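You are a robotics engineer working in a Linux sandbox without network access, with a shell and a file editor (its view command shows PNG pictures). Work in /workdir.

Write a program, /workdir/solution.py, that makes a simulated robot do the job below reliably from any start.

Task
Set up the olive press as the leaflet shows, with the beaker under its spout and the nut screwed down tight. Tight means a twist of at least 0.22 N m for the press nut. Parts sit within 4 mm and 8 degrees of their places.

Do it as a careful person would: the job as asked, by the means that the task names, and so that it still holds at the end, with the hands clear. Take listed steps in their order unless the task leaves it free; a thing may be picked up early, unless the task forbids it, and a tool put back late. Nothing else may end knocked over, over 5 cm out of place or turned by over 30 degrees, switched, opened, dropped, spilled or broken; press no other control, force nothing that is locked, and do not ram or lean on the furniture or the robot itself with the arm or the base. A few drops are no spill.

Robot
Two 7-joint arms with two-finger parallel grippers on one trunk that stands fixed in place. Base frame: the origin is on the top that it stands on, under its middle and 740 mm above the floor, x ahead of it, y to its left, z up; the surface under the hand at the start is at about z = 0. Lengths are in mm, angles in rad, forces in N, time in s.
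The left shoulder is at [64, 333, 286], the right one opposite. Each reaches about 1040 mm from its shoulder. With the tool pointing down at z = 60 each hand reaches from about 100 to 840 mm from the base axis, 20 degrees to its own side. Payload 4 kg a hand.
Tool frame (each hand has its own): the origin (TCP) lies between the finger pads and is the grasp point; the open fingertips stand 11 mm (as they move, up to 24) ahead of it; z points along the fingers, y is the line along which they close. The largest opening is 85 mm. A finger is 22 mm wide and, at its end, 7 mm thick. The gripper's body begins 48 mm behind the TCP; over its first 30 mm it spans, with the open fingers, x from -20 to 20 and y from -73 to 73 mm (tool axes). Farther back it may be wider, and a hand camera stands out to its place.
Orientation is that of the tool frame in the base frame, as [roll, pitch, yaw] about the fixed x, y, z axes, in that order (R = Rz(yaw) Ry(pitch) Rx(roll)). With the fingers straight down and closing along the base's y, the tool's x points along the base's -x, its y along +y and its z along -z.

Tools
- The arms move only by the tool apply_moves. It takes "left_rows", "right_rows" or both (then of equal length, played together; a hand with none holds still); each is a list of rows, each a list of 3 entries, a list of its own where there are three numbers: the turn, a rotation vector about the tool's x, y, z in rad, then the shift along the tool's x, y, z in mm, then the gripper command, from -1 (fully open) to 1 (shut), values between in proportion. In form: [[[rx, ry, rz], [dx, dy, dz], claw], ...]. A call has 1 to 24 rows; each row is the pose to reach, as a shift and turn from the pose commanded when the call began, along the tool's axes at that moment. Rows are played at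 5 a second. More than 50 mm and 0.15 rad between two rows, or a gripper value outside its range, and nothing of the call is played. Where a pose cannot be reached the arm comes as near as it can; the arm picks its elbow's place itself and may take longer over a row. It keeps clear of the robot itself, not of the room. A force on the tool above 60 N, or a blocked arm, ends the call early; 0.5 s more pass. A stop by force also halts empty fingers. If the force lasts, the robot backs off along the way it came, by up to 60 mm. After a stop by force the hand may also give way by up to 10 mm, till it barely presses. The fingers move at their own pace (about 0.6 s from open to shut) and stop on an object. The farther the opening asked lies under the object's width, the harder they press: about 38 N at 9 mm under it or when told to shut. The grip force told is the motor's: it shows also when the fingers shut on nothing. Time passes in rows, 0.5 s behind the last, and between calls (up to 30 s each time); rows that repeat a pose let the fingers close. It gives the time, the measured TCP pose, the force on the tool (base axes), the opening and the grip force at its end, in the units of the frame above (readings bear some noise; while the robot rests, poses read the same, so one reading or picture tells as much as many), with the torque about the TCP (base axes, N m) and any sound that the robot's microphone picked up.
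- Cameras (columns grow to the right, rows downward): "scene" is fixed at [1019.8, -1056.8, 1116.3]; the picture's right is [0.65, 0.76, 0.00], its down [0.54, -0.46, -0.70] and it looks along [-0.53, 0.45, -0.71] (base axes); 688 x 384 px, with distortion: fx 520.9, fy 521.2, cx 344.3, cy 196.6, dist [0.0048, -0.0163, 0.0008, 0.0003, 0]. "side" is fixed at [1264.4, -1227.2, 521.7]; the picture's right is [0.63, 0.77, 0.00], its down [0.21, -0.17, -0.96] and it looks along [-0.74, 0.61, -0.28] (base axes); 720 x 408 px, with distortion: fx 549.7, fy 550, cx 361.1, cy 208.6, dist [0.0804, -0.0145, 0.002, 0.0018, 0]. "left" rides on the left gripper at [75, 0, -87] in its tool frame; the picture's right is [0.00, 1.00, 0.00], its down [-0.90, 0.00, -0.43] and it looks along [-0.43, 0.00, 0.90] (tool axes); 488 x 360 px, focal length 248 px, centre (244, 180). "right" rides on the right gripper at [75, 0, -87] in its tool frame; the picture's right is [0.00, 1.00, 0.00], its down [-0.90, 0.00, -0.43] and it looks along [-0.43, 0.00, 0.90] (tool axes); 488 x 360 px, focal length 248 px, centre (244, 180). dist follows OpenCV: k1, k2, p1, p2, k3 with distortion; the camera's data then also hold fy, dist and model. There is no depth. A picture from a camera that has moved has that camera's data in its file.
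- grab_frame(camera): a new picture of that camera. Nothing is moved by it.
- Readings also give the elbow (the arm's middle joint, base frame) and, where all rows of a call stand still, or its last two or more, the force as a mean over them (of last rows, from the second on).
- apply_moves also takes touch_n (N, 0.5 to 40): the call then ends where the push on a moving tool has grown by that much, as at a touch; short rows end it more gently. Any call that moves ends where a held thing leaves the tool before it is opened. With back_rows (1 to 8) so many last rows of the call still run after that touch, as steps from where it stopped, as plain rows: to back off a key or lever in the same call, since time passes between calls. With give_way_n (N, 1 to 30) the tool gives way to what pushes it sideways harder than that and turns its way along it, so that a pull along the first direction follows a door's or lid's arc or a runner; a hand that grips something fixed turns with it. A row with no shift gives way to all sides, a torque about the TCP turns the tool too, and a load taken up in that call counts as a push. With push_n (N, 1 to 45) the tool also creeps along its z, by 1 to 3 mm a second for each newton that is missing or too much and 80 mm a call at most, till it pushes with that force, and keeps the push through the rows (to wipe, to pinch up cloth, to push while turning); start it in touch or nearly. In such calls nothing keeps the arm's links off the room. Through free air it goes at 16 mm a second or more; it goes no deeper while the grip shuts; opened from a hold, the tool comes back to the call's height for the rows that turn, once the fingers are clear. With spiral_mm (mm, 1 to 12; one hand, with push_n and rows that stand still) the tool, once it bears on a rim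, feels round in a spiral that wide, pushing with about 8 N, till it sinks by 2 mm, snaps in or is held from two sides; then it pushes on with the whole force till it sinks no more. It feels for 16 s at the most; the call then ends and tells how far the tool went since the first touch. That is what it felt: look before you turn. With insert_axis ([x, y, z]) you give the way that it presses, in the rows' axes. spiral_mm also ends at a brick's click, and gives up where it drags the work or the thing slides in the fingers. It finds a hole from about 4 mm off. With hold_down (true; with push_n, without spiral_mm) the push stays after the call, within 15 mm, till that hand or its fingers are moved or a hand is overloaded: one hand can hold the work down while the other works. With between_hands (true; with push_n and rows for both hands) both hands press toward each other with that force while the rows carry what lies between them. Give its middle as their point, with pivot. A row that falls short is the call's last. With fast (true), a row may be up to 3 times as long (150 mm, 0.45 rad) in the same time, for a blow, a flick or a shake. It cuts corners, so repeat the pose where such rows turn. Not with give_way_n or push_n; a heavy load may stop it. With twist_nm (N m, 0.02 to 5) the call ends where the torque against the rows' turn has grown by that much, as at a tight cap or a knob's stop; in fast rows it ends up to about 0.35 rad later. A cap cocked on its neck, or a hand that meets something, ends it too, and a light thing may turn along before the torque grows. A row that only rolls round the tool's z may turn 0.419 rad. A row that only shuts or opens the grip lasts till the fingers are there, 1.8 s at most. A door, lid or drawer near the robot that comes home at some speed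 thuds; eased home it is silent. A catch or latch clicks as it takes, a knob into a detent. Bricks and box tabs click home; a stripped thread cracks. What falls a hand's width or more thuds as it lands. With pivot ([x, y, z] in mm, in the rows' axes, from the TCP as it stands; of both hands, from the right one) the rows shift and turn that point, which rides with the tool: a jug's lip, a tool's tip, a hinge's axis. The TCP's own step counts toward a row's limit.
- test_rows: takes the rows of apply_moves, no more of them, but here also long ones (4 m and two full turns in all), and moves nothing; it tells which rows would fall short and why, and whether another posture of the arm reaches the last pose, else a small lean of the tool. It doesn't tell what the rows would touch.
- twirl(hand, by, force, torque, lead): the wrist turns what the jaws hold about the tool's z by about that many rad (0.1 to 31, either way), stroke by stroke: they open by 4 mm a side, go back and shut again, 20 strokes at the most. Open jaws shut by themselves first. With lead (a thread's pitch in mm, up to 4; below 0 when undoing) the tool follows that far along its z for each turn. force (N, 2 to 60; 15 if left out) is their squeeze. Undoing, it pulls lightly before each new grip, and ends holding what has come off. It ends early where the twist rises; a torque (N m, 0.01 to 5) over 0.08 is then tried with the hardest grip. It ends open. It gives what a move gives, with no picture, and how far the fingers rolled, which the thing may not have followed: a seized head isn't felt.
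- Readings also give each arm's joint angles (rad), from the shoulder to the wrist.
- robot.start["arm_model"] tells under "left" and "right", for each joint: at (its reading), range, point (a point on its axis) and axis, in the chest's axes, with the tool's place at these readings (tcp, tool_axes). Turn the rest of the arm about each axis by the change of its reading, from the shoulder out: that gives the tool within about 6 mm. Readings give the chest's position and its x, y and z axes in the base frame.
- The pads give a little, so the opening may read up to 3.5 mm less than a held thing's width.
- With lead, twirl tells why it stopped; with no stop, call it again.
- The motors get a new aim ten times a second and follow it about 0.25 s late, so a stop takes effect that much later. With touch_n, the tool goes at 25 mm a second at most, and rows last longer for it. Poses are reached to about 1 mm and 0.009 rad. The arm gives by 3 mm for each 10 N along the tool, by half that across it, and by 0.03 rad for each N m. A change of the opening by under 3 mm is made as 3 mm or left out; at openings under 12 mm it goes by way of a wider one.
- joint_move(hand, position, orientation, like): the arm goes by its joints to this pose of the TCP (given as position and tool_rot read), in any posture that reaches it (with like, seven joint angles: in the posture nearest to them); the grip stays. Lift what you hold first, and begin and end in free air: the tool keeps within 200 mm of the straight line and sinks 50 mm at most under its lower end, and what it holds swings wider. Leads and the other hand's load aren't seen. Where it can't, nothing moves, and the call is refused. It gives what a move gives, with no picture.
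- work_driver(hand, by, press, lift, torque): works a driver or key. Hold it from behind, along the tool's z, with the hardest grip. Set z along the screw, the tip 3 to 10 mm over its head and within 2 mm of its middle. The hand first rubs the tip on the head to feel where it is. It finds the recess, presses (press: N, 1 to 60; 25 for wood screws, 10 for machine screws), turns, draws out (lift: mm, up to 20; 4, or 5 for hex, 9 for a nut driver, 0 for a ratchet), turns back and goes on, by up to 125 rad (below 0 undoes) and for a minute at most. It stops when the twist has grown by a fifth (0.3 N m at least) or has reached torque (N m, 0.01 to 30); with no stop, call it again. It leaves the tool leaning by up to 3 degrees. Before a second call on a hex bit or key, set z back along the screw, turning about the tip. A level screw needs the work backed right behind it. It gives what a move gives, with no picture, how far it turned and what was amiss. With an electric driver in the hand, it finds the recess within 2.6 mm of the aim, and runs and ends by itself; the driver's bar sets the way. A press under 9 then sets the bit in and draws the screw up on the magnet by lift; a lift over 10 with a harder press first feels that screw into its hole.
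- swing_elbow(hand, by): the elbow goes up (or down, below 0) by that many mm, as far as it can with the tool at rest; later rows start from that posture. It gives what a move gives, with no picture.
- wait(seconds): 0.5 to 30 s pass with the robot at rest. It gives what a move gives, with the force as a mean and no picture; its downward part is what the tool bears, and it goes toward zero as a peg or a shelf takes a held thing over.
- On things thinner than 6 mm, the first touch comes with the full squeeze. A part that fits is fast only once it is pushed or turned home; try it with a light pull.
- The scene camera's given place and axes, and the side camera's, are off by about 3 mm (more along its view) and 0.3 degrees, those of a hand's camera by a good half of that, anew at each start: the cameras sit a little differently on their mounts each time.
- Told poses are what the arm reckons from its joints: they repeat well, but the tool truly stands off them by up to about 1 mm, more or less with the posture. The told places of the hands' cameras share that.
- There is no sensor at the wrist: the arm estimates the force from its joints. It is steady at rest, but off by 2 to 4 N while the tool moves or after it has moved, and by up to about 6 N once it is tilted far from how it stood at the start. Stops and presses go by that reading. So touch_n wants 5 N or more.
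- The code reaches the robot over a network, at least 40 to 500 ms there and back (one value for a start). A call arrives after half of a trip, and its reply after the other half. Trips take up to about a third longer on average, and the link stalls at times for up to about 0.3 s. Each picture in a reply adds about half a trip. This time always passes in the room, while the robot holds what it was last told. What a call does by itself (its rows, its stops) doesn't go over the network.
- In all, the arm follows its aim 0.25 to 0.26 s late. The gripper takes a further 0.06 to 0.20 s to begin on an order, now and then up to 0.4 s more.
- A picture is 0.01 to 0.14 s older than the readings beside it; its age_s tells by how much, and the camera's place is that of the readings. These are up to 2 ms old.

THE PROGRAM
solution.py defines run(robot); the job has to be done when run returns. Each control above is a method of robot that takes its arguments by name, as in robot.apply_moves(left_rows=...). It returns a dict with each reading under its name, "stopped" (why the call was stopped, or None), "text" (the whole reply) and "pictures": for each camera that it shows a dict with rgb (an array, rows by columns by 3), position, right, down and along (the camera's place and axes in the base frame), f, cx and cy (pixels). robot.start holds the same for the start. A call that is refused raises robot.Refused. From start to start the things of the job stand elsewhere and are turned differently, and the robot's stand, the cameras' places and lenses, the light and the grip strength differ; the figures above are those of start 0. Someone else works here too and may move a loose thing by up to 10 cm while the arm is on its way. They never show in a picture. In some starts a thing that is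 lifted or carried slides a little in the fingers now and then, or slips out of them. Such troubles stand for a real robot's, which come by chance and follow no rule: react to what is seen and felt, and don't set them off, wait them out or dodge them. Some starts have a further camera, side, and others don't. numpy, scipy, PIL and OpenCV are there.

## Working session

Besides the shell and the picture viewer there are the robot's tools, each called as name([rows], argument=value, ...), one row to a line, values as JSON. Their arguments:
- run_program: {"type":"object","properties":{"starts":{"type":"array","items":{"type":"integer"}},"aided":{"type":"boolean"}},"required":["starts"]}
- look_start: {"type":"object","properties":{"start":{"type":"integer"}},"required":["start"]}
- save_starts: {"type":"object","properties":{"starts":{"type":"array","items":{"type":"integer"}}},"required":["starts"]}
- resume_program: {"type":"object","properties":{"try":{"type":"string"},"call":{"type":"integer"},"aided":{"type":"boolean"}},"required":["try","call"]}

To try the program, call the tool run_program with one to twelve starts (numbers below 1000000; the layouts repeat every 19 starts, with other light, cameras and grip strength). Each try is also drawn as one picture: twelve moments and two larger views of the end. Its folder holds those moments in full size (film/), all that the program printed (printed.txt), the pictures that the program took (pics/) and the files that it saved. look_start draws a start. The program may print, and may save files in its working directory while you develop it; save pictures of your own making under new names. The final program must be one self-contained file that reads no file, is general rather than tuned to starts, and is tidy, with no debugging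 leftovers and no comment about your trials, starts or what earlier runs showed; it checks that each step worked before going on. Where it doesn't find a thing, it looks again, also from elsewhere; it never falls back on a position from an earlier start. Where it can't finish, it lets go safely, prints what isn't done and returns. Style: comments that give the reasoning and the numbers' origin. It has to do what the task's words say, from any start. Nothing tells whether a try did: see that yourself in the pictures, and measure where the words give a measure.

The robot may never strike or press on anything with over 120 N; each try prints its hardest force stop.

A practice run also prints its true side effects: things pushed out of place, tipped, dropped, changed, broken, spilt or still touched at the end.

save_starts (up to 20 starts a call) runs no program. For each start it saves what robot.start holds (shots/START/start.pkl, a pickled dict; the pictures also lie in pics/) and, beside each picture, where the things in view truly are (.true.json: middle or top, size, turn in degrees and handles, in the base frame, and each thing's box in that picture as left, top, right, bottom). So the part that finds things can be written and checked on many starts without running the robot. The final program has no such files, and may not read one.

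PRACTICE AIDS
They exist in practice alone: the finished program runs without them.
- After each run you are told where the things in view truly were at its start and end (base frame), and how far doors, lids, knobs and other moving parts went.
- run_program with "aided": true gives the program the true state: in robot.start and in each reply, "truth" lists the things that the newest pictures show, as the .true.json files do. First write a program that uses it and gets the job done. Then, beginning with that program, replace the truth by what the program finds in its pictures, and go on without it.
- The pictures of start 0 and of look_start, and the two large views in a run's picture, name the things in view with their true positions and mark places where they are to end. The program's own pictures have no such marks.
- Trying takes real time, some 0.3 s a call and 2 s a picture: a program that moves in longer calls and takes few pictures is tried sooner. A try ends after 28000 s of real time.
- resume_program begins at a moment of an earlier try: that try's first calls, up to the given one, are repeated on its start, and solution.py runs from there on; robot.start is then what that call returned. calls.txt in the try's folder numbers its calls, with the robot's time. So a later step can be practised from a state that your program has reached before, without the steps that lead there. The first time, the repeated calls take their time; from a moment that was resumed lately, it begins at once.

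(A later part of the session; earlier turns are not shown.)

```bash
cd /workdir; ls; ls src dev runs; cat mk.py; cat src/a_geom.py
```

```text
dev
mk.py
pics
runs
shots
solution.py
src
start0
v
dev:
base0.py
bundle.pkl
bundle.py
cam.py
colst.py
colv.py
det0.pkl
det8.pkl
det9.pkl
eng.py
fing.pkl
fing.py
fing2.py
leafm.py
meas.pkl
meas.py
mont.py
p7.png
p8.png
pressd.pkl
pressd.py
rect.py
showm.py
stats.py
t_cal.py
t_det.py
t_det2.py
truth.py
x_collect.py
zoom.py

runs:
002_start0
003_start0
004_start0
006_start0
007_start1
007_start12
007_start13
007_start15
007_start18
007_start2
007_start4
007_start6
007_start8
007_start9

src:
a_geom.py
b_vision.py
c_arm.py
import sys,glob
parts=sorted(glob.glob('/workdir/src/[a-z]_*.py'))
s=''.join(open(p).read() for p in parts)
for e in sys.argv[1:]: s+='\n\n'+open(e).read()
open('/workdir/solution.py','w').write(s.rstrip()+'\n')
"""Sets up the olive press as its leaflet shows.

The parts are found with the hand cameras: a plan view of each is matched against the picture, and
its edges are then fitted in 3D. Every part is looked at again before it is picked, measured in the
fingers before it is set down, and measured once more where it lies. Grasps, and the arm that makes
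them, are chosen by the room that the hand has at both ends of the carry.

Lengths are in mm, forces in N, angles in degrees unless they come from or go to the robot.
A pose is a 4 x 4 matrix in the base frame.
"""
import itertools
from dataclasses import dataclass
from functools import cached_property

import cv2
import numpy as np
from numpy.linalg import inv, norm
from scipy.spatial.distance import cdist
from scipy.spatial.transform import Rotation


# ------------------------------------------------------------------------------------------ poses

def shift(x=0.0, y=0.0, z=0.0):
    pose = np.eye(4)
    pose[:3, 3] = x, y, z
    return pose


def screw(motion):
    """The pose for a shift (mm) and a rotation vector (rad), given as six numbers."""
    pose = shift(*motion[:3])
    pose[:3, :3] = Rotation.from_rotvec(motion[3:]).as_matrix()
    return pose


def unscrew(pose):
    return np.r_[pose[:3, 3], Rotation.from_matrix(pose[:3, :3]).as_rotvec()]


def turn(axis, degrees):
    return screw(np.r_[0, 0, 0, np.eye(3)['xyz'.index(axis)] * np.radians(degrees)])


def moved(pose, points):
    return points @ pose[:3, :3].T + pose[:3, 3]


def wrap(degrees):
    return (degrees + 180) % 360 - 180


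def bearing(vector):
    return np.degrees(np.arctan2(vector[1], vector[0]))


def apart(a, b):
    """Distance and angle between two poses."""
    motion = unscrew(inv(a) @ b)
    return norm(motion[:3]), np.degrees(norm(motion[3:]))


def pointing_down(heading, lean=0.0):
    """The tool with its camera side toward heading. A lean above 0 raises the camera side."""
    return turn('z', heading) @ turn('x', 180) @ turn('y', lean)


# ----------------------------------------------------------------------------------------- shapes

def prism(corners, bottom, top, pose=np.eye(4), hub=None):
    """Corners run anticlockwise and are all in sight of hub. Returns points and triangles."""
    corners = np.array(corners, float)
    hub = corners.mean(0) if hub is None else hub
    n = len(corners)
    points = np.vstack([np.c_[corners, np.full(n, bottom)], np.c_[corners, np.full(n, top)],
                        [[*hub, bottom], [*hub, top]]])
    i = np.arange(n)
    j, low = (i + 1) % n, np.full(n, 2 * n)
    faces = [(i, j, j + n), (i, j + n, i + n), (j, i, low), (i + n, j + n, low + 1)]
    return moved(pose, points), np.vstack([np.column_stack(face) for face in faces])


def box(x0, x1, y0, y1, z0, z1, pose=np.eye(4)):
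    return prism([(x0, y0), (x1, y0), (x1, y1), (x0, y1)], z0, z1, pose)


def lathe(profile, sides=48, pose=np.eye(4)):
    """Turns an anticlockwise profile of (radius, z) about z. Returns points and triangles."""
    radius, z = np.array(profile, float).T
    radius = np.maximum(radius, 1e-3) * (1 + (np.pi / sides) ** 2 / 3)  # keeps the mean radius
    angle = np.arange(sides) * 2 * np.pi / sides
    points = np.stack([np.outer(radius, np.cos(angle)), np.outer(radius, np.sin(angle)),
                       np.outer(z, np.ones(sides))], -1).reshape(-1, 3)
    ring, i = np.mgrid[:len(z), :sides].reshape(2, -1)
    a, b, j = ring * sides, (ring + 1) % len(z) * sides, (i + 1) % sides
    return moved(pose, points), np.vstack([np.c_[a + i, a + j, b + j], np.c_[a + i, b + j, b + i]])


def tube(inner, outer, bottom, top, sides=32, pose=np.eye(4)):
    return lathe([(inner, bottom), (outer, bottom), (outer, top), (inner, top)], sides, pose)


def merged(solids):
    starts = np.cumsum([0] + [len(points) for points, _ in solids])
    return (np.vstack([points for points, _ in solids]),
            np.vstack([faces + start for (_, faces), start in zip(solids, starts)]))


class Mesh:
    """Closed solids, with their edges for matching and points on their skin for keeping clear."""

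    def __init__(self, solids):
        self.points, self.faces = merged(solids)
        a, b, c = self.points[self.faces].transpose(1, 0, 2)
        cross = np.cross(b - a, c - a)
        self.areas = norm(cross, axis=1) / 2
        self.normals = cross / (2 * self.areas[:, None] + 1e-12)
        # Each edge of a closed solid belongs to two triangles, which sorting puts side by side.
        ends = np.sort(self.faces[:, [0, 1, 1, 2, 2, 0]].reshape(-1, 2), axis=1)
        order = np.lexsort(ends.T)
        self.edges, self.sides = ends[order[::2]], order.reshape(-1, 2) // 3
        self.sharp = np.einsum('ij,ij->i', *self.normals[self.sides.T]) < 0.75  # bends by over 40

    @cached_property
    def skin(self):
        """Things come closest at their edges, so those get a point every 1.5 mm, faces far fewer."""
        rim, _ = along(self.points[self.edges[self.sharp]], 1.5)
        random = np.random.default_rng(0)
        chosen = random.choice(len(self.faces), int(self.areas.sum() / 30), p=self.areas / self.areas.sum())
        mix = random.dirichlet([1, 1, 1], len(chosen))
        return np.vstack([rim, np.einsum('ij,ijk->ik', mix, self.points[self.faces[chosen]])])

    @cached_property
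    def plan(self):
        """Points on the edges that show from straight above, and their directions."""
        above = turn('x', 180) @ shift(z=-1e4)
        points, directions = along(self.contour(above), 2.0)
        shown = ~hidden(points, self.front(above)) & (abs(directions[:, 2]) < 0.9)
        return moved(inv(above), points[shown]), directions[shown] @ above[:3, :3]

    def facing(self, pose):
        """Which triangles face an eye at the origin when the mesh stands at pose."""
        return np.einsum('ij,ij->i', self.normals, self.points[self.faces[:, 0]] - inv(pose)[:3, 3]) < 0

    def front(self, pose):
        return moved(pose, self.points)[self.faces[self.facing(pose)]]

    def contour(self, pose):
        """The lines of its silhouette and of the sharp edges that face that eye."""
        one, other = self.facing(pose)[self.sides.T]
        return moved(pose, self.points)[self.edges[(one != other) | one & self.sharp]]


def hidden(points, triangles):
    """Which points lie behind any of the triangles, for an eye at the origin that these face."""
    a, b, c = triangles.transpose(1, 0, 2)
    normal = np.cross(b - a, c - a)
    behind = points @ normal.T < np.einsum('ij,ij->i', normal, a) - 0.15 * norm(normal, axis=1)
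    for start, end in ((a, b), (b, c), (c, a)):
        behind &= points @ np.cross(start, end).T <= 0
    return behind.any(1)


def along(lines, spacing, lengths=None):
    """Evenly spaced points on lines (n x 2 x 3), and the direction of the line at each."""
    spans = lines[:, 1] - lines[:, 0]
    lengths = norm(spans, axis=1) if lengths is None else lengths
    ends = np.cumsum(lengths)
    marks = np.arange(spacing / 2, lengths.sum(), spacing)
    line = np.minimum(np.searchsorted(ends, marks), len(lines) - 1)
    points = lines[line, 1] - spans[line] * ((ends[line] - marks) / lengths[line])[:, None]
    return points, spans[line] / norm(spans[line], axis=1, keepdims=True)


# The sizes below were measured in close pictures of the parts. Each part has its origin on its
# underside: halves on the axis of the whole, with their body toward +x, others in their middle.

TABLE = (-40.0, 530.0, -950.0, 300.0)     # x and y of the table's top, as far as parts are sought
BOARD_TOP, TRAY_FLOOR, SPINDLE_TOP = 15.0, 76.0, 216.0
BEAKER_RING = 130.0         # from the spindle to the middle of the ring under the spout
LUG = (12.0, 82.5, 68.0)    # the mouth of a basket half's lug
STAPLE_SEAT = 28.0          # from a staple's tips to the underside of its head


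def press_solids():
    """The origin is on the table under the spindle, with x toward the spout."""
    tray = [(0, 70), (92, 70), (92, 82.5), (89, 82.5), (89, TRAY_FLOOR), (0, TRAY_FLOOR)]
    spindle = [(0, TRAY_FLOOR), (6.8, TRAY_FLOOR), (6.8, 212), (5.2, SPINDLE_TOP), (0, SPINDLE_TOP)]
    return ([box(-100, 185, -105, 105, 0, BOARD_TOP), lathe(tray, 64), lathe(spindle, 16),
             tube(29, 33, BOARD_TOP, BOARD_TOP + 0.1, pose=shift(BEAKER_RING)),
             box(91, 114, -11, 11, 70, 78)]
            + [box(75, 81, -6, 6, TRAY_FLOOR, 82, turn('z', a)) for a in (0, 55, 125, 180, 235, 305)]
            + [box(-2, 2, y - 5, y + 5, TRAY_FLOOR, 80) for y in (-68, 68)])


def mat_solids():
    """A ring of 21 to 57 mm radius and 23 mm height, its edges rounded by 3 mm."""
    corners = [(54, 3, -90), (54, 20, 0), (24, 20, 90), (24, 3, 180)]
    return [lathe([(r + 3 * np.cos(a), z + 3 * np.sin(a)) for r, z, start in corners
                   for a in np.radians(start + np.arange(0, 91, 30))], 36)]


def basket_solids():
    staves = [box(64, 71.5, -9.7, 9.7, 0, 80, turn('z', 19.4 * i)) for i in range(-4, 5)]
    return staves + [tube(4.8, 7.2, 40, LUG[2], 16, shift(LUG[0], y)) for y in (-LUG[1], LUG[1])]


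def staple_solids():
    legs = [tube(0, 3, 0, STAPLE_SEAT, 12, shift(x)) for x in (-LUG[0], LUG[0])]
    return legs + [box(-17, 17, -4, 4, STAPLE_SEAT, 46)]


def rest_solids():
    return [box(-26, 26, -50, 50, 0, 11)] + [tube(4.5, 8.8, 11, 40, 16, shift(x, y))
                                             for x in (-12, 12) for y in (-28, 28)]


def plate_solids():
    rim = [(61 * np.cos(a), 61 * np.sin(a)) for a in np.radians(np.linspace(-88.4, 88.4, 25))]
    notch = [(1.7, 9.4), (7, 9.4), (10, 4), (10, -4), (7, -9.4), (1.7, -9.4)]
    return [prism(rim + notch, 0, 12, hub=(14, 0)), box(25, 49, -3.6, 3.6, 12, 32)]


def nut_solids():
    ball = [(8 * np.cos(a), 58.5 + 8 * np.sin(a)) for a in np.radians(np.linspace(-55, 90, 7))]
    return [tube(7.4, 17, 0, 22)] + [lathe([(0, 16), (4.5, 16)] + ball, 12, shift(z=13) @ turn('y', a))
                                     for a in (-90, 90)]


SHEET = turn('z', 90) @ turn('x', 60)   # the leaflet leans back by 30 degrees; x is across, y up it


def leaflet_solids():
    """The origin is the middle of its foot. Its twelve frames and its plan count as edges too."""
    frames = [(103 * i, 103 * i + 103, 90 * j + 7, 90 * j + 97) for i in range(-2, 2) for j in range(3)]
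    return ([box(-214, 214, 0, 312, -2, 0, SHEET), box(128, 179, 14, 83, 0.1, 0.2, SHEET)]
            + [box(*frame, 0, 0.1, SHEET) for frame in frames])


def hand_boxes(opening):
    """The hand as boxes (x0, x1, y0, y1, z0, z1) in the tool frame, for the side y > 0."""
    # The fingers swing on links of 57.5 mm, so their tips go from 11 to 24 mm ahead as they shut.
    tip = tip_ahead(opening)
    face = opening / 2
    return np.array([
        (-11, 11, face, face + 7.5, tip - 40, tip),                 # pad
        (-7.5, 7.5, face, face + 13, tip - 40, tip - 8),            # rib behind the pad
        (-19.5, 19.5, face, face + 15, -48, tip - 39),              # knuckle
        (-13.5, 13.5, face, face + 32, -48, tip - 40),              # outer link, in three steps
        (-13.5, 13.5, 0, min(face + 48, 73), -64, -48),
        (-13.5, 13.5, 0, 64 + opening / 9, -100, -64),
        (-20, 20, 0, max(face + 15, 42), -78, -48),                 # palm
        (-32, 32, 0, 42, -105, -78),
        (-46, 46, 0, 46, -340, -105),                               # wrist
        (-56, -33, 0, 17, -122, -84),                               # plug
        (30, 98, 0, 16, -130, -84),                                 # camera on its bracket
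        (35, 83, 0, 46, -170, -140)])                               # the wrist's own camera


def tip_ahead(opening):
    return np.sqrt(57.5 ** 2 - (opening / 2 - 5.65) ** 2) - 33


def hand_solids(boxes):
    return [box(x0, x1, *sorted((side * y0, side * y1)), z0, z1)
            for x0, x1, y0, y1, z0, z1 in boxes for side in (-1, 1)]


@dataclass(eq=False)
class Kind:
    name: str
    mesh: Mesh
    period: float   # it looks the same again after this turn; 0 if it is round
    colour: object  # a hue in degrees as Picture.likeness reckons it, 'dark' or 'grey'
    spots: list     # points on top of it that show this colour


def around(radius, z):
    return [(radius, 0, z), (0, radius, z), (-radius, 0, z), (0, -radius, z)]


PRESS = Kind('press', Mesh(press_solids()), 360, 8, around(45, TRAY_FLOOR))
LEAFLET = Kind('leaflet', Mesh(leaflet_solids()), 360, 42,
               moved(SHEET, np.array([(137, 26, 0), (170, 26, 0), (45, 26, 0), (84, 41, 0)])))
REST = Kind('staple rest', Mesh(rest_solids()), 180, 45, [(21, 0, 11), (-21, 0, 11), (0, 45, 11), (0, -45, 11)])
BEAKER = Kind('beaker', Mesh([lathe([(0, 0), (23, 0), (26, 3), (28, 46), (25, 46), (24, 4), (0, 4)])]),
              0, 'grey', around(20, 40))
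MAT = Kind('mat', Mesh(mat_solids()), 0, 71, around(39, 23))
BASKET = Kind('basket half', Mesh(basket_solids()), 360, 52, [(68, 0, 80), (36, 57, 80), (36, -57, 80)])
STAPLE = Kind('staple', Mesh(staple_solids()), 180, 'grey', [(0, 0, 46), (10, 0, 46), (-10, 0, 46)])
PLATE = Kind('half plate', Mesh(plate_solids()), 360, 42, [(16, 0, 12), (15, 42, 12), (15, -42, 12)])
BLOCK = Kind('block', Mesh([box(-42, 42, -12, 12, 0, 24)]), 180, 60, [(0, 0, 24), (34, 0, 24), (-34, 0, 24)])
DISC = Kind('thrust disc', Mesh([lathe([(8, 0), (38, 0), (38, 6), (16, 6), (16, 18), (8, 18)])]),
            0, 8, around(29, 6))
NUT = Kind('nut', Mesh(nut_solids()), 180, 'dark', [(0, 12, 22), (0, -12, 22), (58, 0, 19), (-58, 0, 19)])
```

```bash
cd /workdir; cat src/b_vision.py
```

```text
# --------------------------------------------------------------------------------------- pictures

# Where a hand camera is meant to sit in the tool frame: it looks 25.5 degrees toward the fingers.
MOUNT = shift(75, 0, -87) @ turn('y', -25.5) @ turn('z', 90)
# How far it may sit off that: across and along its view (mm), then about these axes (rad).
MOUNT_SPREAD = np.array([1, 1, 2.5, 0.002, 0.002, 0.002])
# Edges of the open hand that stand out against any background, in the tool frame, for y > 0.
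FINGER_LINES = np.array([
    [(12.71, 43.37, 5.34), (11.88, 49.72, 5.83)], [(7.40, 40.94, 7.48), (-5.92, 41.30, 7.89)],
    [(-7.51, 41.15, 5.59), (-6.98, 40.68, -25.31)], [(9.65, 53.39, -3.28), (9.83, 53.41, -22.85)],
    [(10.10, 59.40, -33.84), (11.01, 64.68, -36.67)], [(12.70, 7.54, -49.56), (12.89, 14.36, -49.65)],
    [(15.11, 49.67, -31.12), (15.12, 51.57, -32.42)]])
DIRECTIONS = 12     # edges are sorted into so many bearings


class Picture:
    def __init__(self, shot, tool, mount, opening):
        self.tool, self.eye = tool, tool @ mount
        self.rgb, self.focus = shot['rgb'], shot['f']
        self.middle = np.array([shot['cx'], shot['cy']]) - 0.5
        self.size = np.array(self.rgb.shape[1::-1])
        # The square root evens out the contrast of edges in light and in shade.
        self.image = cv2.GaussianBlur(16 * np.sqrt(self.rgb.astype(np.float32)), (0, 0), 0.6)
        self.hand = Mesh(hand_solids(hand_boxes(opening)[:8] + [-1, 1, -0.3, 1, -1, 1])).front(inv(mount))

    def project(self, points):
        """The pixels of points given in the camera's frame."""
        return points[..., :2] / np.maximum(points[..., 2:], 1e-3) * self.focus + self.middle

    def shows(self, points, screens):
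        """Which of the points lie in the picture and behind none of the triangles (camera's frame)."""
        pixels = self.project(points)
        shown = ((pixels > 3) & (pixels < self.size - 4)).all(1)
        if shown.any():
            corners = self.project(screens)
            near = (corners.max(1) > pixels[shown].min(0)) & (corners.min(1) < pixels[shown].max(0))
            shown[shown] = ~hidden(points[shown], screens[near.all(1)])
        return shown

    def outline(self, mesh, pose, screens):
        """Points on those edges of mesh that should show, and their directions (camera's frame)."""
        lines = mesh.contour(pose)
        lines = lines[(lines[..., 2] > 20).all(1)]
        lengths = norm(np.diff(self.project(lines), axis=1)[:, 0], axis=1)
        points, directions = along(lines, max(2.5, lengths.sum() / 1500), lengths)
        shown = self.shows(points, np.vstack([mesh.front(pose), self.hand, *screens]))
        return points[shown], directions[shown]

    def normals(self, points, directions):
        way = self.project(points + 0.01 * directions) - self.project(points)
        return way[:, ::-1] * [1, -1] / (norm(way, axis=1, keepdims=True) + 1e-12)

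    def contrast(self, pixels, normals, offsets):
        """The change of colour across an edge, at half-pixel offsets along each normal."""
        offsets = np.r_[offsets[0] - 0.5, offsets, offsets[-1] + 0.5]
        colours = 0
        for aside in (-1, 0, 1):
            where = (pixels + aside * normals[:, ::-1] * [-1, 1])[:, None] + normals[:, None] * offsets[:, None]
            colours += cv2.remap(self.image, where.astype(np.float32), None, cv2.INTER_CUBIC,
                                 borderMode=cv2.BORDER_REPLICATE) / 3
        return norm(colours[:, 2:] - colours[:, :-2], axis=2)

    def likeness(self, colour):
        """For each pixel, from 0 to 1, how well it has that colour."""
        hue, chroma, brightness = self.colours
        if colour == 'dark':
            return np.interp(brightness, [0.5, 0.8], [1, 0])
        if colour == 'grey':
            return np.interp(chroma, [0.05, 0.1], [1, 0]) * np.interp(brightness, [0.25, 0.4], [0, 1])
        # Glare takes away chroma, and it moves a red far more than a brown or a yellow.
        slack = 25 if colour < 20 else 9
        return np.interp(abs(hue - colour), [slack, slack + 12], [1, 0]) * np.interp(chroma, [0.03, 0.06], [0, 1])

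    @cached_property
    def colours(self):
        """Hue, chroma and brightness, with the grey of the table taken for white."""
        rgb = cv2.GaussianBlur(self.rgb.astype(np.float32), (0, 0), 0.8) + 1
        greyish = (rgb.max(2) > 50) & (rgb.min(2) > 0.7 * rgb.max(2))
        rgb /= np.median(rgb[greyish], axis=0) if greyish.any() else 128
        warm, yellow = (-np.diff(rgb, axis=2) / rgb.sum(2, keepdims=True)).transpose(2, 0, 1)
        return np.degrees(np.arctan2(yellow, warm)), np.hypot(warm, yellow), rgb.max(2)

    @cached_property
    def ridges(self):
        """For each bearing that a level edge may have, how surely one lies within 2 mm of a pixel."""
        dx, dy = (cv2.Sobel(self.image, cv2.CV_32F, *order) / 8 for order in ((1, 0), (0, 1)))
        xx, xy, yy = (dx * dx).sum(2), (dx * dy).sum(2), (dy * dy).sum(2)
        strength = np.sqrt(xx + yy)
        sure = strength / (strength + 6) * (strength > 0.7 * cv2.dilate(strength, np.ones((3, 3))))
        # The edge and the eye span a plane, which holds just one level direction.
        angle = np.arctan2(2 * xy, xx - yy) / 2
        u, v = (np.mgrid[:self.size[1], :self.size[0]][::-1] - self.middle[:, None, None]) / self.focus
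        plane = np.dstack([np.cos(angle), np.sin(angle), -u * np.cos(angle) - v * np.sin(angle)])
        level = bearing((plane @ self.eye[:3, :3].T).transpose(2, 0, 1)) + 90
        radius = max(1, round(2 * self.focus / self.eye[2, 3]))
        disc = cv2.getStructuringElement(cv2.MORPH_ELLIPSE, (2 * radius + 1,) * 2)
        return np.array([cv2.GaussianBlur(cv2.dilate(sure * (abs(wrap(2 * (level - b))) < 40), disc), (0, 0), 0.7)
                         for b in np.arange(DIRECTIONS) * 180 / DIRECTIONS])

    def pixels(self, places, offsets):
        """Rows and columns of each place plus each offset. Those outside the picture fall on its rim."""
        places, offsets = moved(inv(self.eye), places).T, (offsets @ self.eye[:3, :3]).T
        x, y, z = places.astype(np.float32)[:, :, None] + offsets.astype(np.float32)[:, None]
        scale = self.focus / np.maximum(z, 1)
        return tuple(np.clip((side * scale + float(middle + 0.5)).astype(np.int32), 0, size - 1)
                     for side, middle, size in zip((y, x), self.middle[::-1], self.size[::-1]))

    def guesses(self, kind, floor, count):
        """The likeliest poses of kind standing at the height floor, found on a grid of 3 mm."""
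        anchor = np.array(kind.spots[0], float)
        points, directions = kind.mesh.plan
        near = np.flatnonzero(norm((points - anchor)[:, :2], axis=1) < 150)
        near = near[np.linspace(0, len(near) - 1, 60).astype(int)]
        points, bearings = points[near] - anchor, bearing(directions[near].T)
        paint = np.pad(self.likeness(kind.colour)[1:-1, 1:-1], 1)
        grid = np.mgrid[TABLE[0]:TABLE[1]:3, TABLE[2]:TABLE[3]:3, :1].reshape(3, -1).T + [0, 0, floor + anchor[2]]
        grid = grid[paint[self.pixels(grid, np.zeros((1, 3)))][:, 0] > 0.3]
        found = []
        for yaw in np.arange(0, max(kind.period, 1), 4.0):
            spin = turn('z', yaw)
            hues = paint[self.pixels(grid, moved(spin, kind.spots - anchor))].mean(1)
            places, hues = grid[hues > 0.45], hues[hues > 0.45]
            bins = np.round((bearings + yaw) * DIRECTIONS / 180).astype(int) % DIRECTIONS
            # A fifth of the points weeds out most places before all of them are tried.
            for some, keep in ((slice(0, None, 5), 300), (slice(None), 20 if kind.period else 300)):
                rows, columns = self.pixels(places, moved(spin, points[some]))
                scores = self.ridges[bins[some], rows, columns].mean(1) * (1 + hues)
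                best = np.argsort(-scores)[:keep]
                places, hues = places[best], hues[best]
            found += [(score, place, yaw) for score, place in zip(scores[best], places - moved(spin, anchor))]
        found.sort(key=lambda entry: -entry[0])
        poses = []
        for score, place, yaw in found:
            if len(poses) == count or score < 0.5:
                break
            if all(norm(place - pose[:3, 3]) > 20 for pose in poses):
                poses.append(shift(*place) @ turn('z', yaw));kind.dbg=getattr(kind,'dbg',{});kind.dbg[id(poses[-1])]=score
        return poses


def fit(views, spread):
    """Finds the change of some numbers that lays model edges on the edges in pictures.

    Each view is (picture, place, marks): place(change) is a pose in the camera's frame, and
    marks(pose) gives the edge points and directions to look for. spread tells how far each number
    may be off. Returns the change, the share of points that met an edge, and their number.
    """
    random = np.random.default_rng(0)
    change, spread = np.zeros(len(spread)), np.array(spread, float)
    for reach in (None, 2.5, 1.5, 1.5):
        seen = []
        for picture, place, marks in views:
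            pose = place(change * spread)
            points, directions = marks(pose)
            pixels, normals = picture.project(points), picture.normals(points, directions)
            nudged = [moved(place((change + step) * spread) @ inv(pose), points) for step in 1e-3 * np.eye(len(spread))]
            seen.append((picture, pixels, normals, 1e3 * ((picture.project(np.array(nudged)) - pixels) * normals).sum(2).T))
        slopes = np.vstack([entry[3] for entry in seen])
        if len(slopes) < 12:
            return change * spread, 0.0, len(slopes)
        span = reach or np.clip(np.ceil(2.5 * norm(slopes, axis=1).max()), 3, 60)
        offsets = np.arange(-span - 0.5, span + 0.6, 0.5)
        contrast = np.vstack([picture.contrast(pixels, normals, offsets) for picture, pixels, normals, _ in seen if len(pixels)])
        before, here, after = contrast[:, :-2], contrast[:, 1:-1], contrast[:, 2:]
        peaks = here * ((here >= before) & (here > after) & (here > 4))     # 4 is above the grain
        offsets, each = offsets[1:-1], np.arange(len(slopes))
        if reach is None:
            # First a random search that narrows step by step, so as not to cling to a wrong edge.
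            sure = (peaks / (peaks + 10)).astype(np.float32)
            for width in (1, 0.6, 0.35, 0.2, 0.1):
                blur = max(1.5, width * span / 4)
                tent = np.max([np.roll(sure, k, 1) * (1 - abs(k) / 2 / blur) for k in range(-int(2 * blur), int(2 * blur) + 1)], axis=0)
                tries = change + width * np.vstack([0 * change, random.normal(size=(1200, len(spread)))])
                cells = np.clip(2 * (tries @ slopes.T + span) + 0.5, 0, len(offsets) - 1).astype(int)
                change = tries[np.argmax(tent[each, cells].mean(1) - 0.004 * (tries ** 2).sum(1))]
            continue
        # Then least squares on the nearest edges, placed between pixels by a parabola.
        best = np.argmax(np.sqrt(peaks) * np.exp(-(offsets / reach) ** 2), axis=1)
        met = peaks[each, best] > 0
        low, top, high = before[each, best], here[each, best], after[each, best]
        miss = offsets[best] + met * (low - high) / (4 * np.minimum(low - 2 * top + high, -1e-6))
        step = np.zeros(len(spread))
        for _ in range(3):
            # Neighbouring points err alike, so each counts as good to a pixel only.
            weighted = slopes.T * (met / (1 + ((miss - slopes @ step) / (0.3 * reach)) ** 2))
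            step = np.linalg.solve(weighted @ slopes + np.eye(len(spread)), weighted @ miss - change)
        change = change + step
    return change * spread, np.mean(met & (abs(miss - slopes @ step) < 1)), len(slopes)


def match(mesh, pose, pictures, spread, others=(), pivot=None):
    """Fits mesh near pose. spread counts along and about the axes of pivot, in mm and degrees.

    others are (mesh, pose) of things that may hide it. Returns the pose, and the rest as fit does.
    """
    pivot = pose if pivot is None else pivot

    def place(change):
        return pivot @ screw(change) @ inv(pivot) @ pose

    def view(picture):
        eye = inv(picture.eye)
        screens = [other.front(eye @ where) for other, where in others]
        return picture, lambda change: eye @ place(change), lambda at: picture.outline(mesh, at, screens)

    change, share, count = fit([view(picture) for picture in pictures], np.r_[spread[:3], np.radians(spread[3:])])
    return place(change), share, count


def calibrate(pictures, press=None):
    """Where a camera truly sits on its hand, from its open fingers and from views of the press.

    Returns the mount, the pose of the press as this arm reckons it, and the share of edges met.
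    """
    points, directions = along(np.vstack([FINGER_LINES, FINGER_LINES * [1, -1, 1]]), 1.0)

    def mount(change):
        return MOUNT @ screw(change[:6])

    def view(picture):
        return (picture, lambda change: inv(picture.tool @ mount(change)) @ press @ screw(change[6:]),
                lambda at: picture.outline(PRESS.mesh, at, []))

    views = [(picture, lambda change: inv(mount(change)), lambda at: (moved(at, points), directions @ at[:3, :3].T))
             for picture in pictures]
    if press is None:
        change, share, _ = fit(views, MOUNT_SPREAD)
        return mount(change), None, share
    change, share, _ = fit(views + [view(picture) for picture in pictures], np.r_[MOUNT_SPREAD, 2, 2, 1, 0.002, 0.002, 0.02])
    return mount(change), press @ screw(change[6:]), share
```

```bash
cd /workdir; cat src/c_arm.py; cat dev/x_collect.py; cat dev/truth.py
```

```text
# ------------------------------------------------------------------------------------------- arms

WIDEST = 85.3
CAMERA = np.array([75.0, 0.0, -87.0])                   # in the tool frame
SIGHT = np.array([-0.174, 0.0, 0.985])                  # to the middle of what the fingers leave free
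UPPER_ARM, FOREARM, HAND = 421.0, 314.0, 310.0          # between the joints of arm_model
LOWEST = 100.0      # nothing travels lower: the tallest loose part stands 80 mm high
TOUCH = 9.0         # the force estimate wanders by up to 6 N while the arm moves


class Setback(Exception):
    """A step did not go as planned."""


def viewing(point, distance, attitude):
    """The tool pose with that attitude from which the camera has point in free sight."""
    return shift(*(point - moved(attitude, CAMERA + distance * SIGHT))) @ attitude


def between(start, end, part):
    return start @ screw(unscrew(inv(start) @ end) * part)


class Arm:
    def __init__(self, robot, name):
        self.robot, self.name = robot, name
        model = robot.start['arm_model'][name]
        self.shoulder = np.add(robot.start['chest position'], [*model['point'][0][:2], 0])
        # The two arms are mirror images, so their last joints count in opposite senses.
        self.sense = -np.sign(np.dot(model['axis'][6], model['tool_axes'][2]))
        self.offset = np.eye(4)     # brings this arm's readings in line with the other's
        self.claw = -1.0
        self.read(robot.start)

    def read(self, reply):
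        told = shift(*reply[self.name + '_position'])
        told[:3, :3] = Rotation.from_euler('xyz', reply[self.name + '_tool_rot']).as_matrix()
        self.pose = self.offset @ told
        self.opening = reply[self.name + '_gripper_width']
        self.force = np.array(reply[self.name + '_wrist_force'])
        self.moment = np.array(reply[self.name + '_moment'])
        self.joints = np.array(reply[self.name + '_joint angles'])
        self.stopped = reply.get('stopped')

    def posture(self, pose):
        """With the elbow up: the span from shoulder to wrist, the wrist's bend and its roll."""
        reach = moved(pose, np.array([0, 0, -HAND])) - self.shoulder
        span = norm(reach)
        ahead = reach / span
        up = np.array([0, 0, 1]) - ahead * ahead[2]
        cos = np.clip((span ** 2 + FOREARM ** 2 - UPPER_ARM ** 2) / (2 * span * FOREARM), -1, 1)
        forearm = (cos * ahead - np.sqrt(1 - cos ** 2) * up / norm(up)) @ pose[:3, :3]
        return span, np.degrees(np.arccos(np.clip(forearm[2], -1, 1))), bearing(forearm)

    def ease(self, pose):
        """How far the pose is from the joints' ends and from a straight wrist, in about degrees."""
        span, bend, roll = self.posture(pose)
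        return min((span - 250) / 3, (722 - span) / 3, bend - 12, 114 - bend, 168 - abs(roll))

    def rows(self, poses):
        rows, last = [], np.zeros(3)
        for pose in poses:
            motion = unscrew(inv(self.pose) @ pose)
            short_way = motion[3:]
            long_way = short_way * (1 - 2 * np.pi / max(norm(short_way), 1e-9))
            last = min(short_way, long_way, key=lambda way: norm(way - last))
            rows.append([last.tolist(), motion[:3].tolist(), self.claw])
        return {self.name + '_rows': rows}

    def can_follow(self, poses):
        """Asks the robot, which also knows where it would meet itself. It takes 24 rows."""
        picks = np.unique(np.linspace(0, len(poses) - 1, 24).round().astype(int))
        try:
            return 'fall short' not in self.robot.test_rows(**self.rows([poses[i] for i in picks]))['text']
        except self.robot.Refused:
            return False

    def move(self, poses, pace=45.0, **guard):
        """Goes through the poses at pace mm a row. Tells whether it got there without a stop."""
        steps = []
        for start, end in zip([self.pose] + poses, poses):
            distance, angle = apart(start, end)
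            count = int(max(distance / pace, angle / min(8, pace / 4))) + 1
            steps += [between(start, end, (i + 1) / count) for i in range(count)]
        for first in range(0, len(steps), 24):
            self.read(self.robot.apply_moves(**self.rows(steps[first:first + 24]), **guard))
            if self.stopped:
                return False
        return True

    def go(self, poses, pace=45.0, **guard):
        """A move that has to arrive."""
        if not self.move(poses, pace, **guard) or apart(self.pose, poses[-1])[0] > 10:
            raise Setback(f'the {self.name} arm did not arrive ({self.stopped})')

    def grip(self, opening):
        self.claw = float(np.clip(1 - 2 * opening / WIDEST, -1, 1))
        self.read(self.robot.apply_moves(**self.rows([self.pose])))

    def route(self, start, end, body, obstacles):
        """Poses from start straight up, round the arm's own base and straight down to end.

        body holds points of the hand and its load in the tool frame. They pass over the obstacles
        by 20 mm, and no higher than needed, so that a part that slips has not far to fall.
        """
        a, b = start[:3, 3] - self.shoulder, end[:3, 3] - self.shoulder
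        swing = wrap(bearing(b) - bearing(a))
        # The last joint cannot go all the way round: turn the way that keeps it within its range.
        roll = self.posture(start)[2]
        if start is self.pose:
            told = self.sense * np.degrees(self.joints[6])
            roll = told + wrap(roll - told)
        expected = swing + self.posture(end)[2] - roll
        spin = expected + wrap(bearing(end[:, 1]) - bearing(start[:, 1]) - expected)
        tilt = unscrew(inv(turn('z', spin) @ start) @ end) * [0, 0, 0, 1, 1, 1]
        parts = np.linspace(0, 1, int(max(norm(b - a) / 40, abs(spin) / 8)) + 2)
        tall = obstacles[obstacles[:, 2] > LOWEST - 20]

        def arc(bulge):
            poses, lifts = [], []
            for part in parts:
                radius = np.interp(part, [0, 1], [norm(a[:2]), norm(b[:2])]) + bulge * np.sin(np.pi * part)
                pose = turn('z', spin * part) @ start @ screw(tilt * part)
                pose[:3, 3] = self.shoulder + moved(turn('z', bearing(a) + swing * part),
                                                    np.array([radius, 0, a[2] + (b[2] - a[2]) * part]))
                points = moved(pose, body)
                under = np.where(cdist(points[:, :2], tall[:, :2]) < 25, tall[:, 2] + 20, 0)
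                lifts.append(max(0, (under.max(1, initial=LOWEST) - points[:, 2]).max()))
                poses.append(pose)
            heights = np.array([pose[2, 3] for pose in poses]) + lifts
            # One rise and one descent, each a pose early, as the arm cuts corners.
            heights = np.minimum(np.maximum.accumulate(heights), np.maximum.accumulate(heights[::-1])[::-1])
            heights = np.max([heights, np.r_[heights[1:], 0], np.r_[0, heights[:-1]]], axis=0)
            return [shift(z=z - pose[2, 3]) @ pose for pose, z in zip(poses, heights)]

        # A leaning hand that turns near the base or at full stretch needs a wider or closer arc.
        arcs = [arc(0)]
        if min(map(self.ease, arcs[0][1:-1]), default=0) < 0:
            arcs += [arc(bulge) for bulge in (70, 140, -70, -140)]
        return max(arcs, key=lambda poses: min(map(self.ease, poses[1:-1]), default=0)) + [end]


import pickle
def run(robot):
    np.set_printoptions(suppress=True,precision=2,linewidth=160)
    R,L=Arm(robot,'right'),Arm(robot,'left');out=[];dd=[]
    body=merged(hand_solids(hand_boxes(WIDEST)))[0];none=np.zeros((0,3))
    def look(arm,pt,dist,rel,lean=0,tag=''):
        pt=np.array(pt,float);az=bearing(pt-arm.shoulder)
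        goal=viewing(pt,dist,pointing_down(az+rel,lean));path=arm.route(arm.pose,goal,body,none)
        ok=arm.can_follow(path)
        if not ok: print(tag,'cannot',arm.posture(goal),robot.test_rows(**arm.rows([path[i] for i in np.linspace(0,len(path)-1,24).astype(int)]))['text'][:300]);return
        arm.move(path);p0=arm.pose;arm.read(robot.wait(seconds=.5));dd.append(apart(p0,arm.pose)[0]);p=robot.grab_frame(camera=arm.name)['pictures'][arm.name]
        T=shift(*p['position']);T[:3,:3]=Rotation.from_matrix(np.array([p['right'],p['down'],p['along']]).T).as_matrix()
        m=inv(arm.pose)@T
        if arm.stopped or apart(arm.pose,goal)[0]>3: print(tag,arm.stopped,apart(arm.pose,goal))
        out.append(dict(tag=tag,arm=arm.name,shot=p,tool=arm.pose,opening=arm.opening))
    look(L,(280,120,0),400,0,tag='s')
    look(R,(180,-680,0),400,0,tag='s');look(R,(380,-680,0),400,0,tag='s');look(R,(350,-420,0),400,0,tag='s')
    for rel in (-120,0,120): look(R,(270,-310,76),330,rel,tag='p')
    look(R,(330,-700,0),400,0,tag='s')
    look(L,(380,-80,0),400,0,tag='s');look(L,(180,-80,0),400,0,tag='s')
    look(L,(260,-300,76),330,130,-15,tag='p');look(L,(260,-300,76),330,0,25,tag='p');look(L,(260,-300,76),330,-130,-15,tag='p')
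    pickle.dump((robot.start,out),open('col.pkl','wb'))
    print(round(max(dd),2))
import sys;sys.path.insert(0,'/workdir')
import json,glob,pickle,numpy as np
from solution import shift,turn
N={'oil beaker':'beaker','filled press mat':'mat','basket half':'basket','basket staple':'staple','half plate':'plate','press block':'block','thrust disc':'disc','press nut':'nut','staple rest':'rest','leaflet':'leaflet'}
def conv(t):
    n=N[t['name']];c=t['centre'];y=t['yaw'];z=t['foot_top_z'][0] if 'foot_top_z' in t else 0
    T=shift(c[0],c[1],z)
    if n=='basket': return n,T@turn('z',y+90)@shift(-37)
    if n=='plate': return n,T@turn('z',y+90)@shift(-31.4)
    if n=='nut': return n,T@turn('z',y)
    return n,T@turn('z',y-90)
def truth(s):
    T={}
    for k in (s%19,s%19+19):
      for f in glob.glob(f'/workdir/shots/{k}/pics/*.true.json'):
        for t in json.load(open(f))['things']: T[(t['name'],tuple(t['centre']))]=t
    return [conv(t) for t in T.values()]
def cols():
    for d in sorted(glob.glob('/workdir/runs/00[67]_start*')):
        st,out=pickle.load(open(d+'/col.pkl','rb'));yield int(d.split('start')[1]),st,out
```

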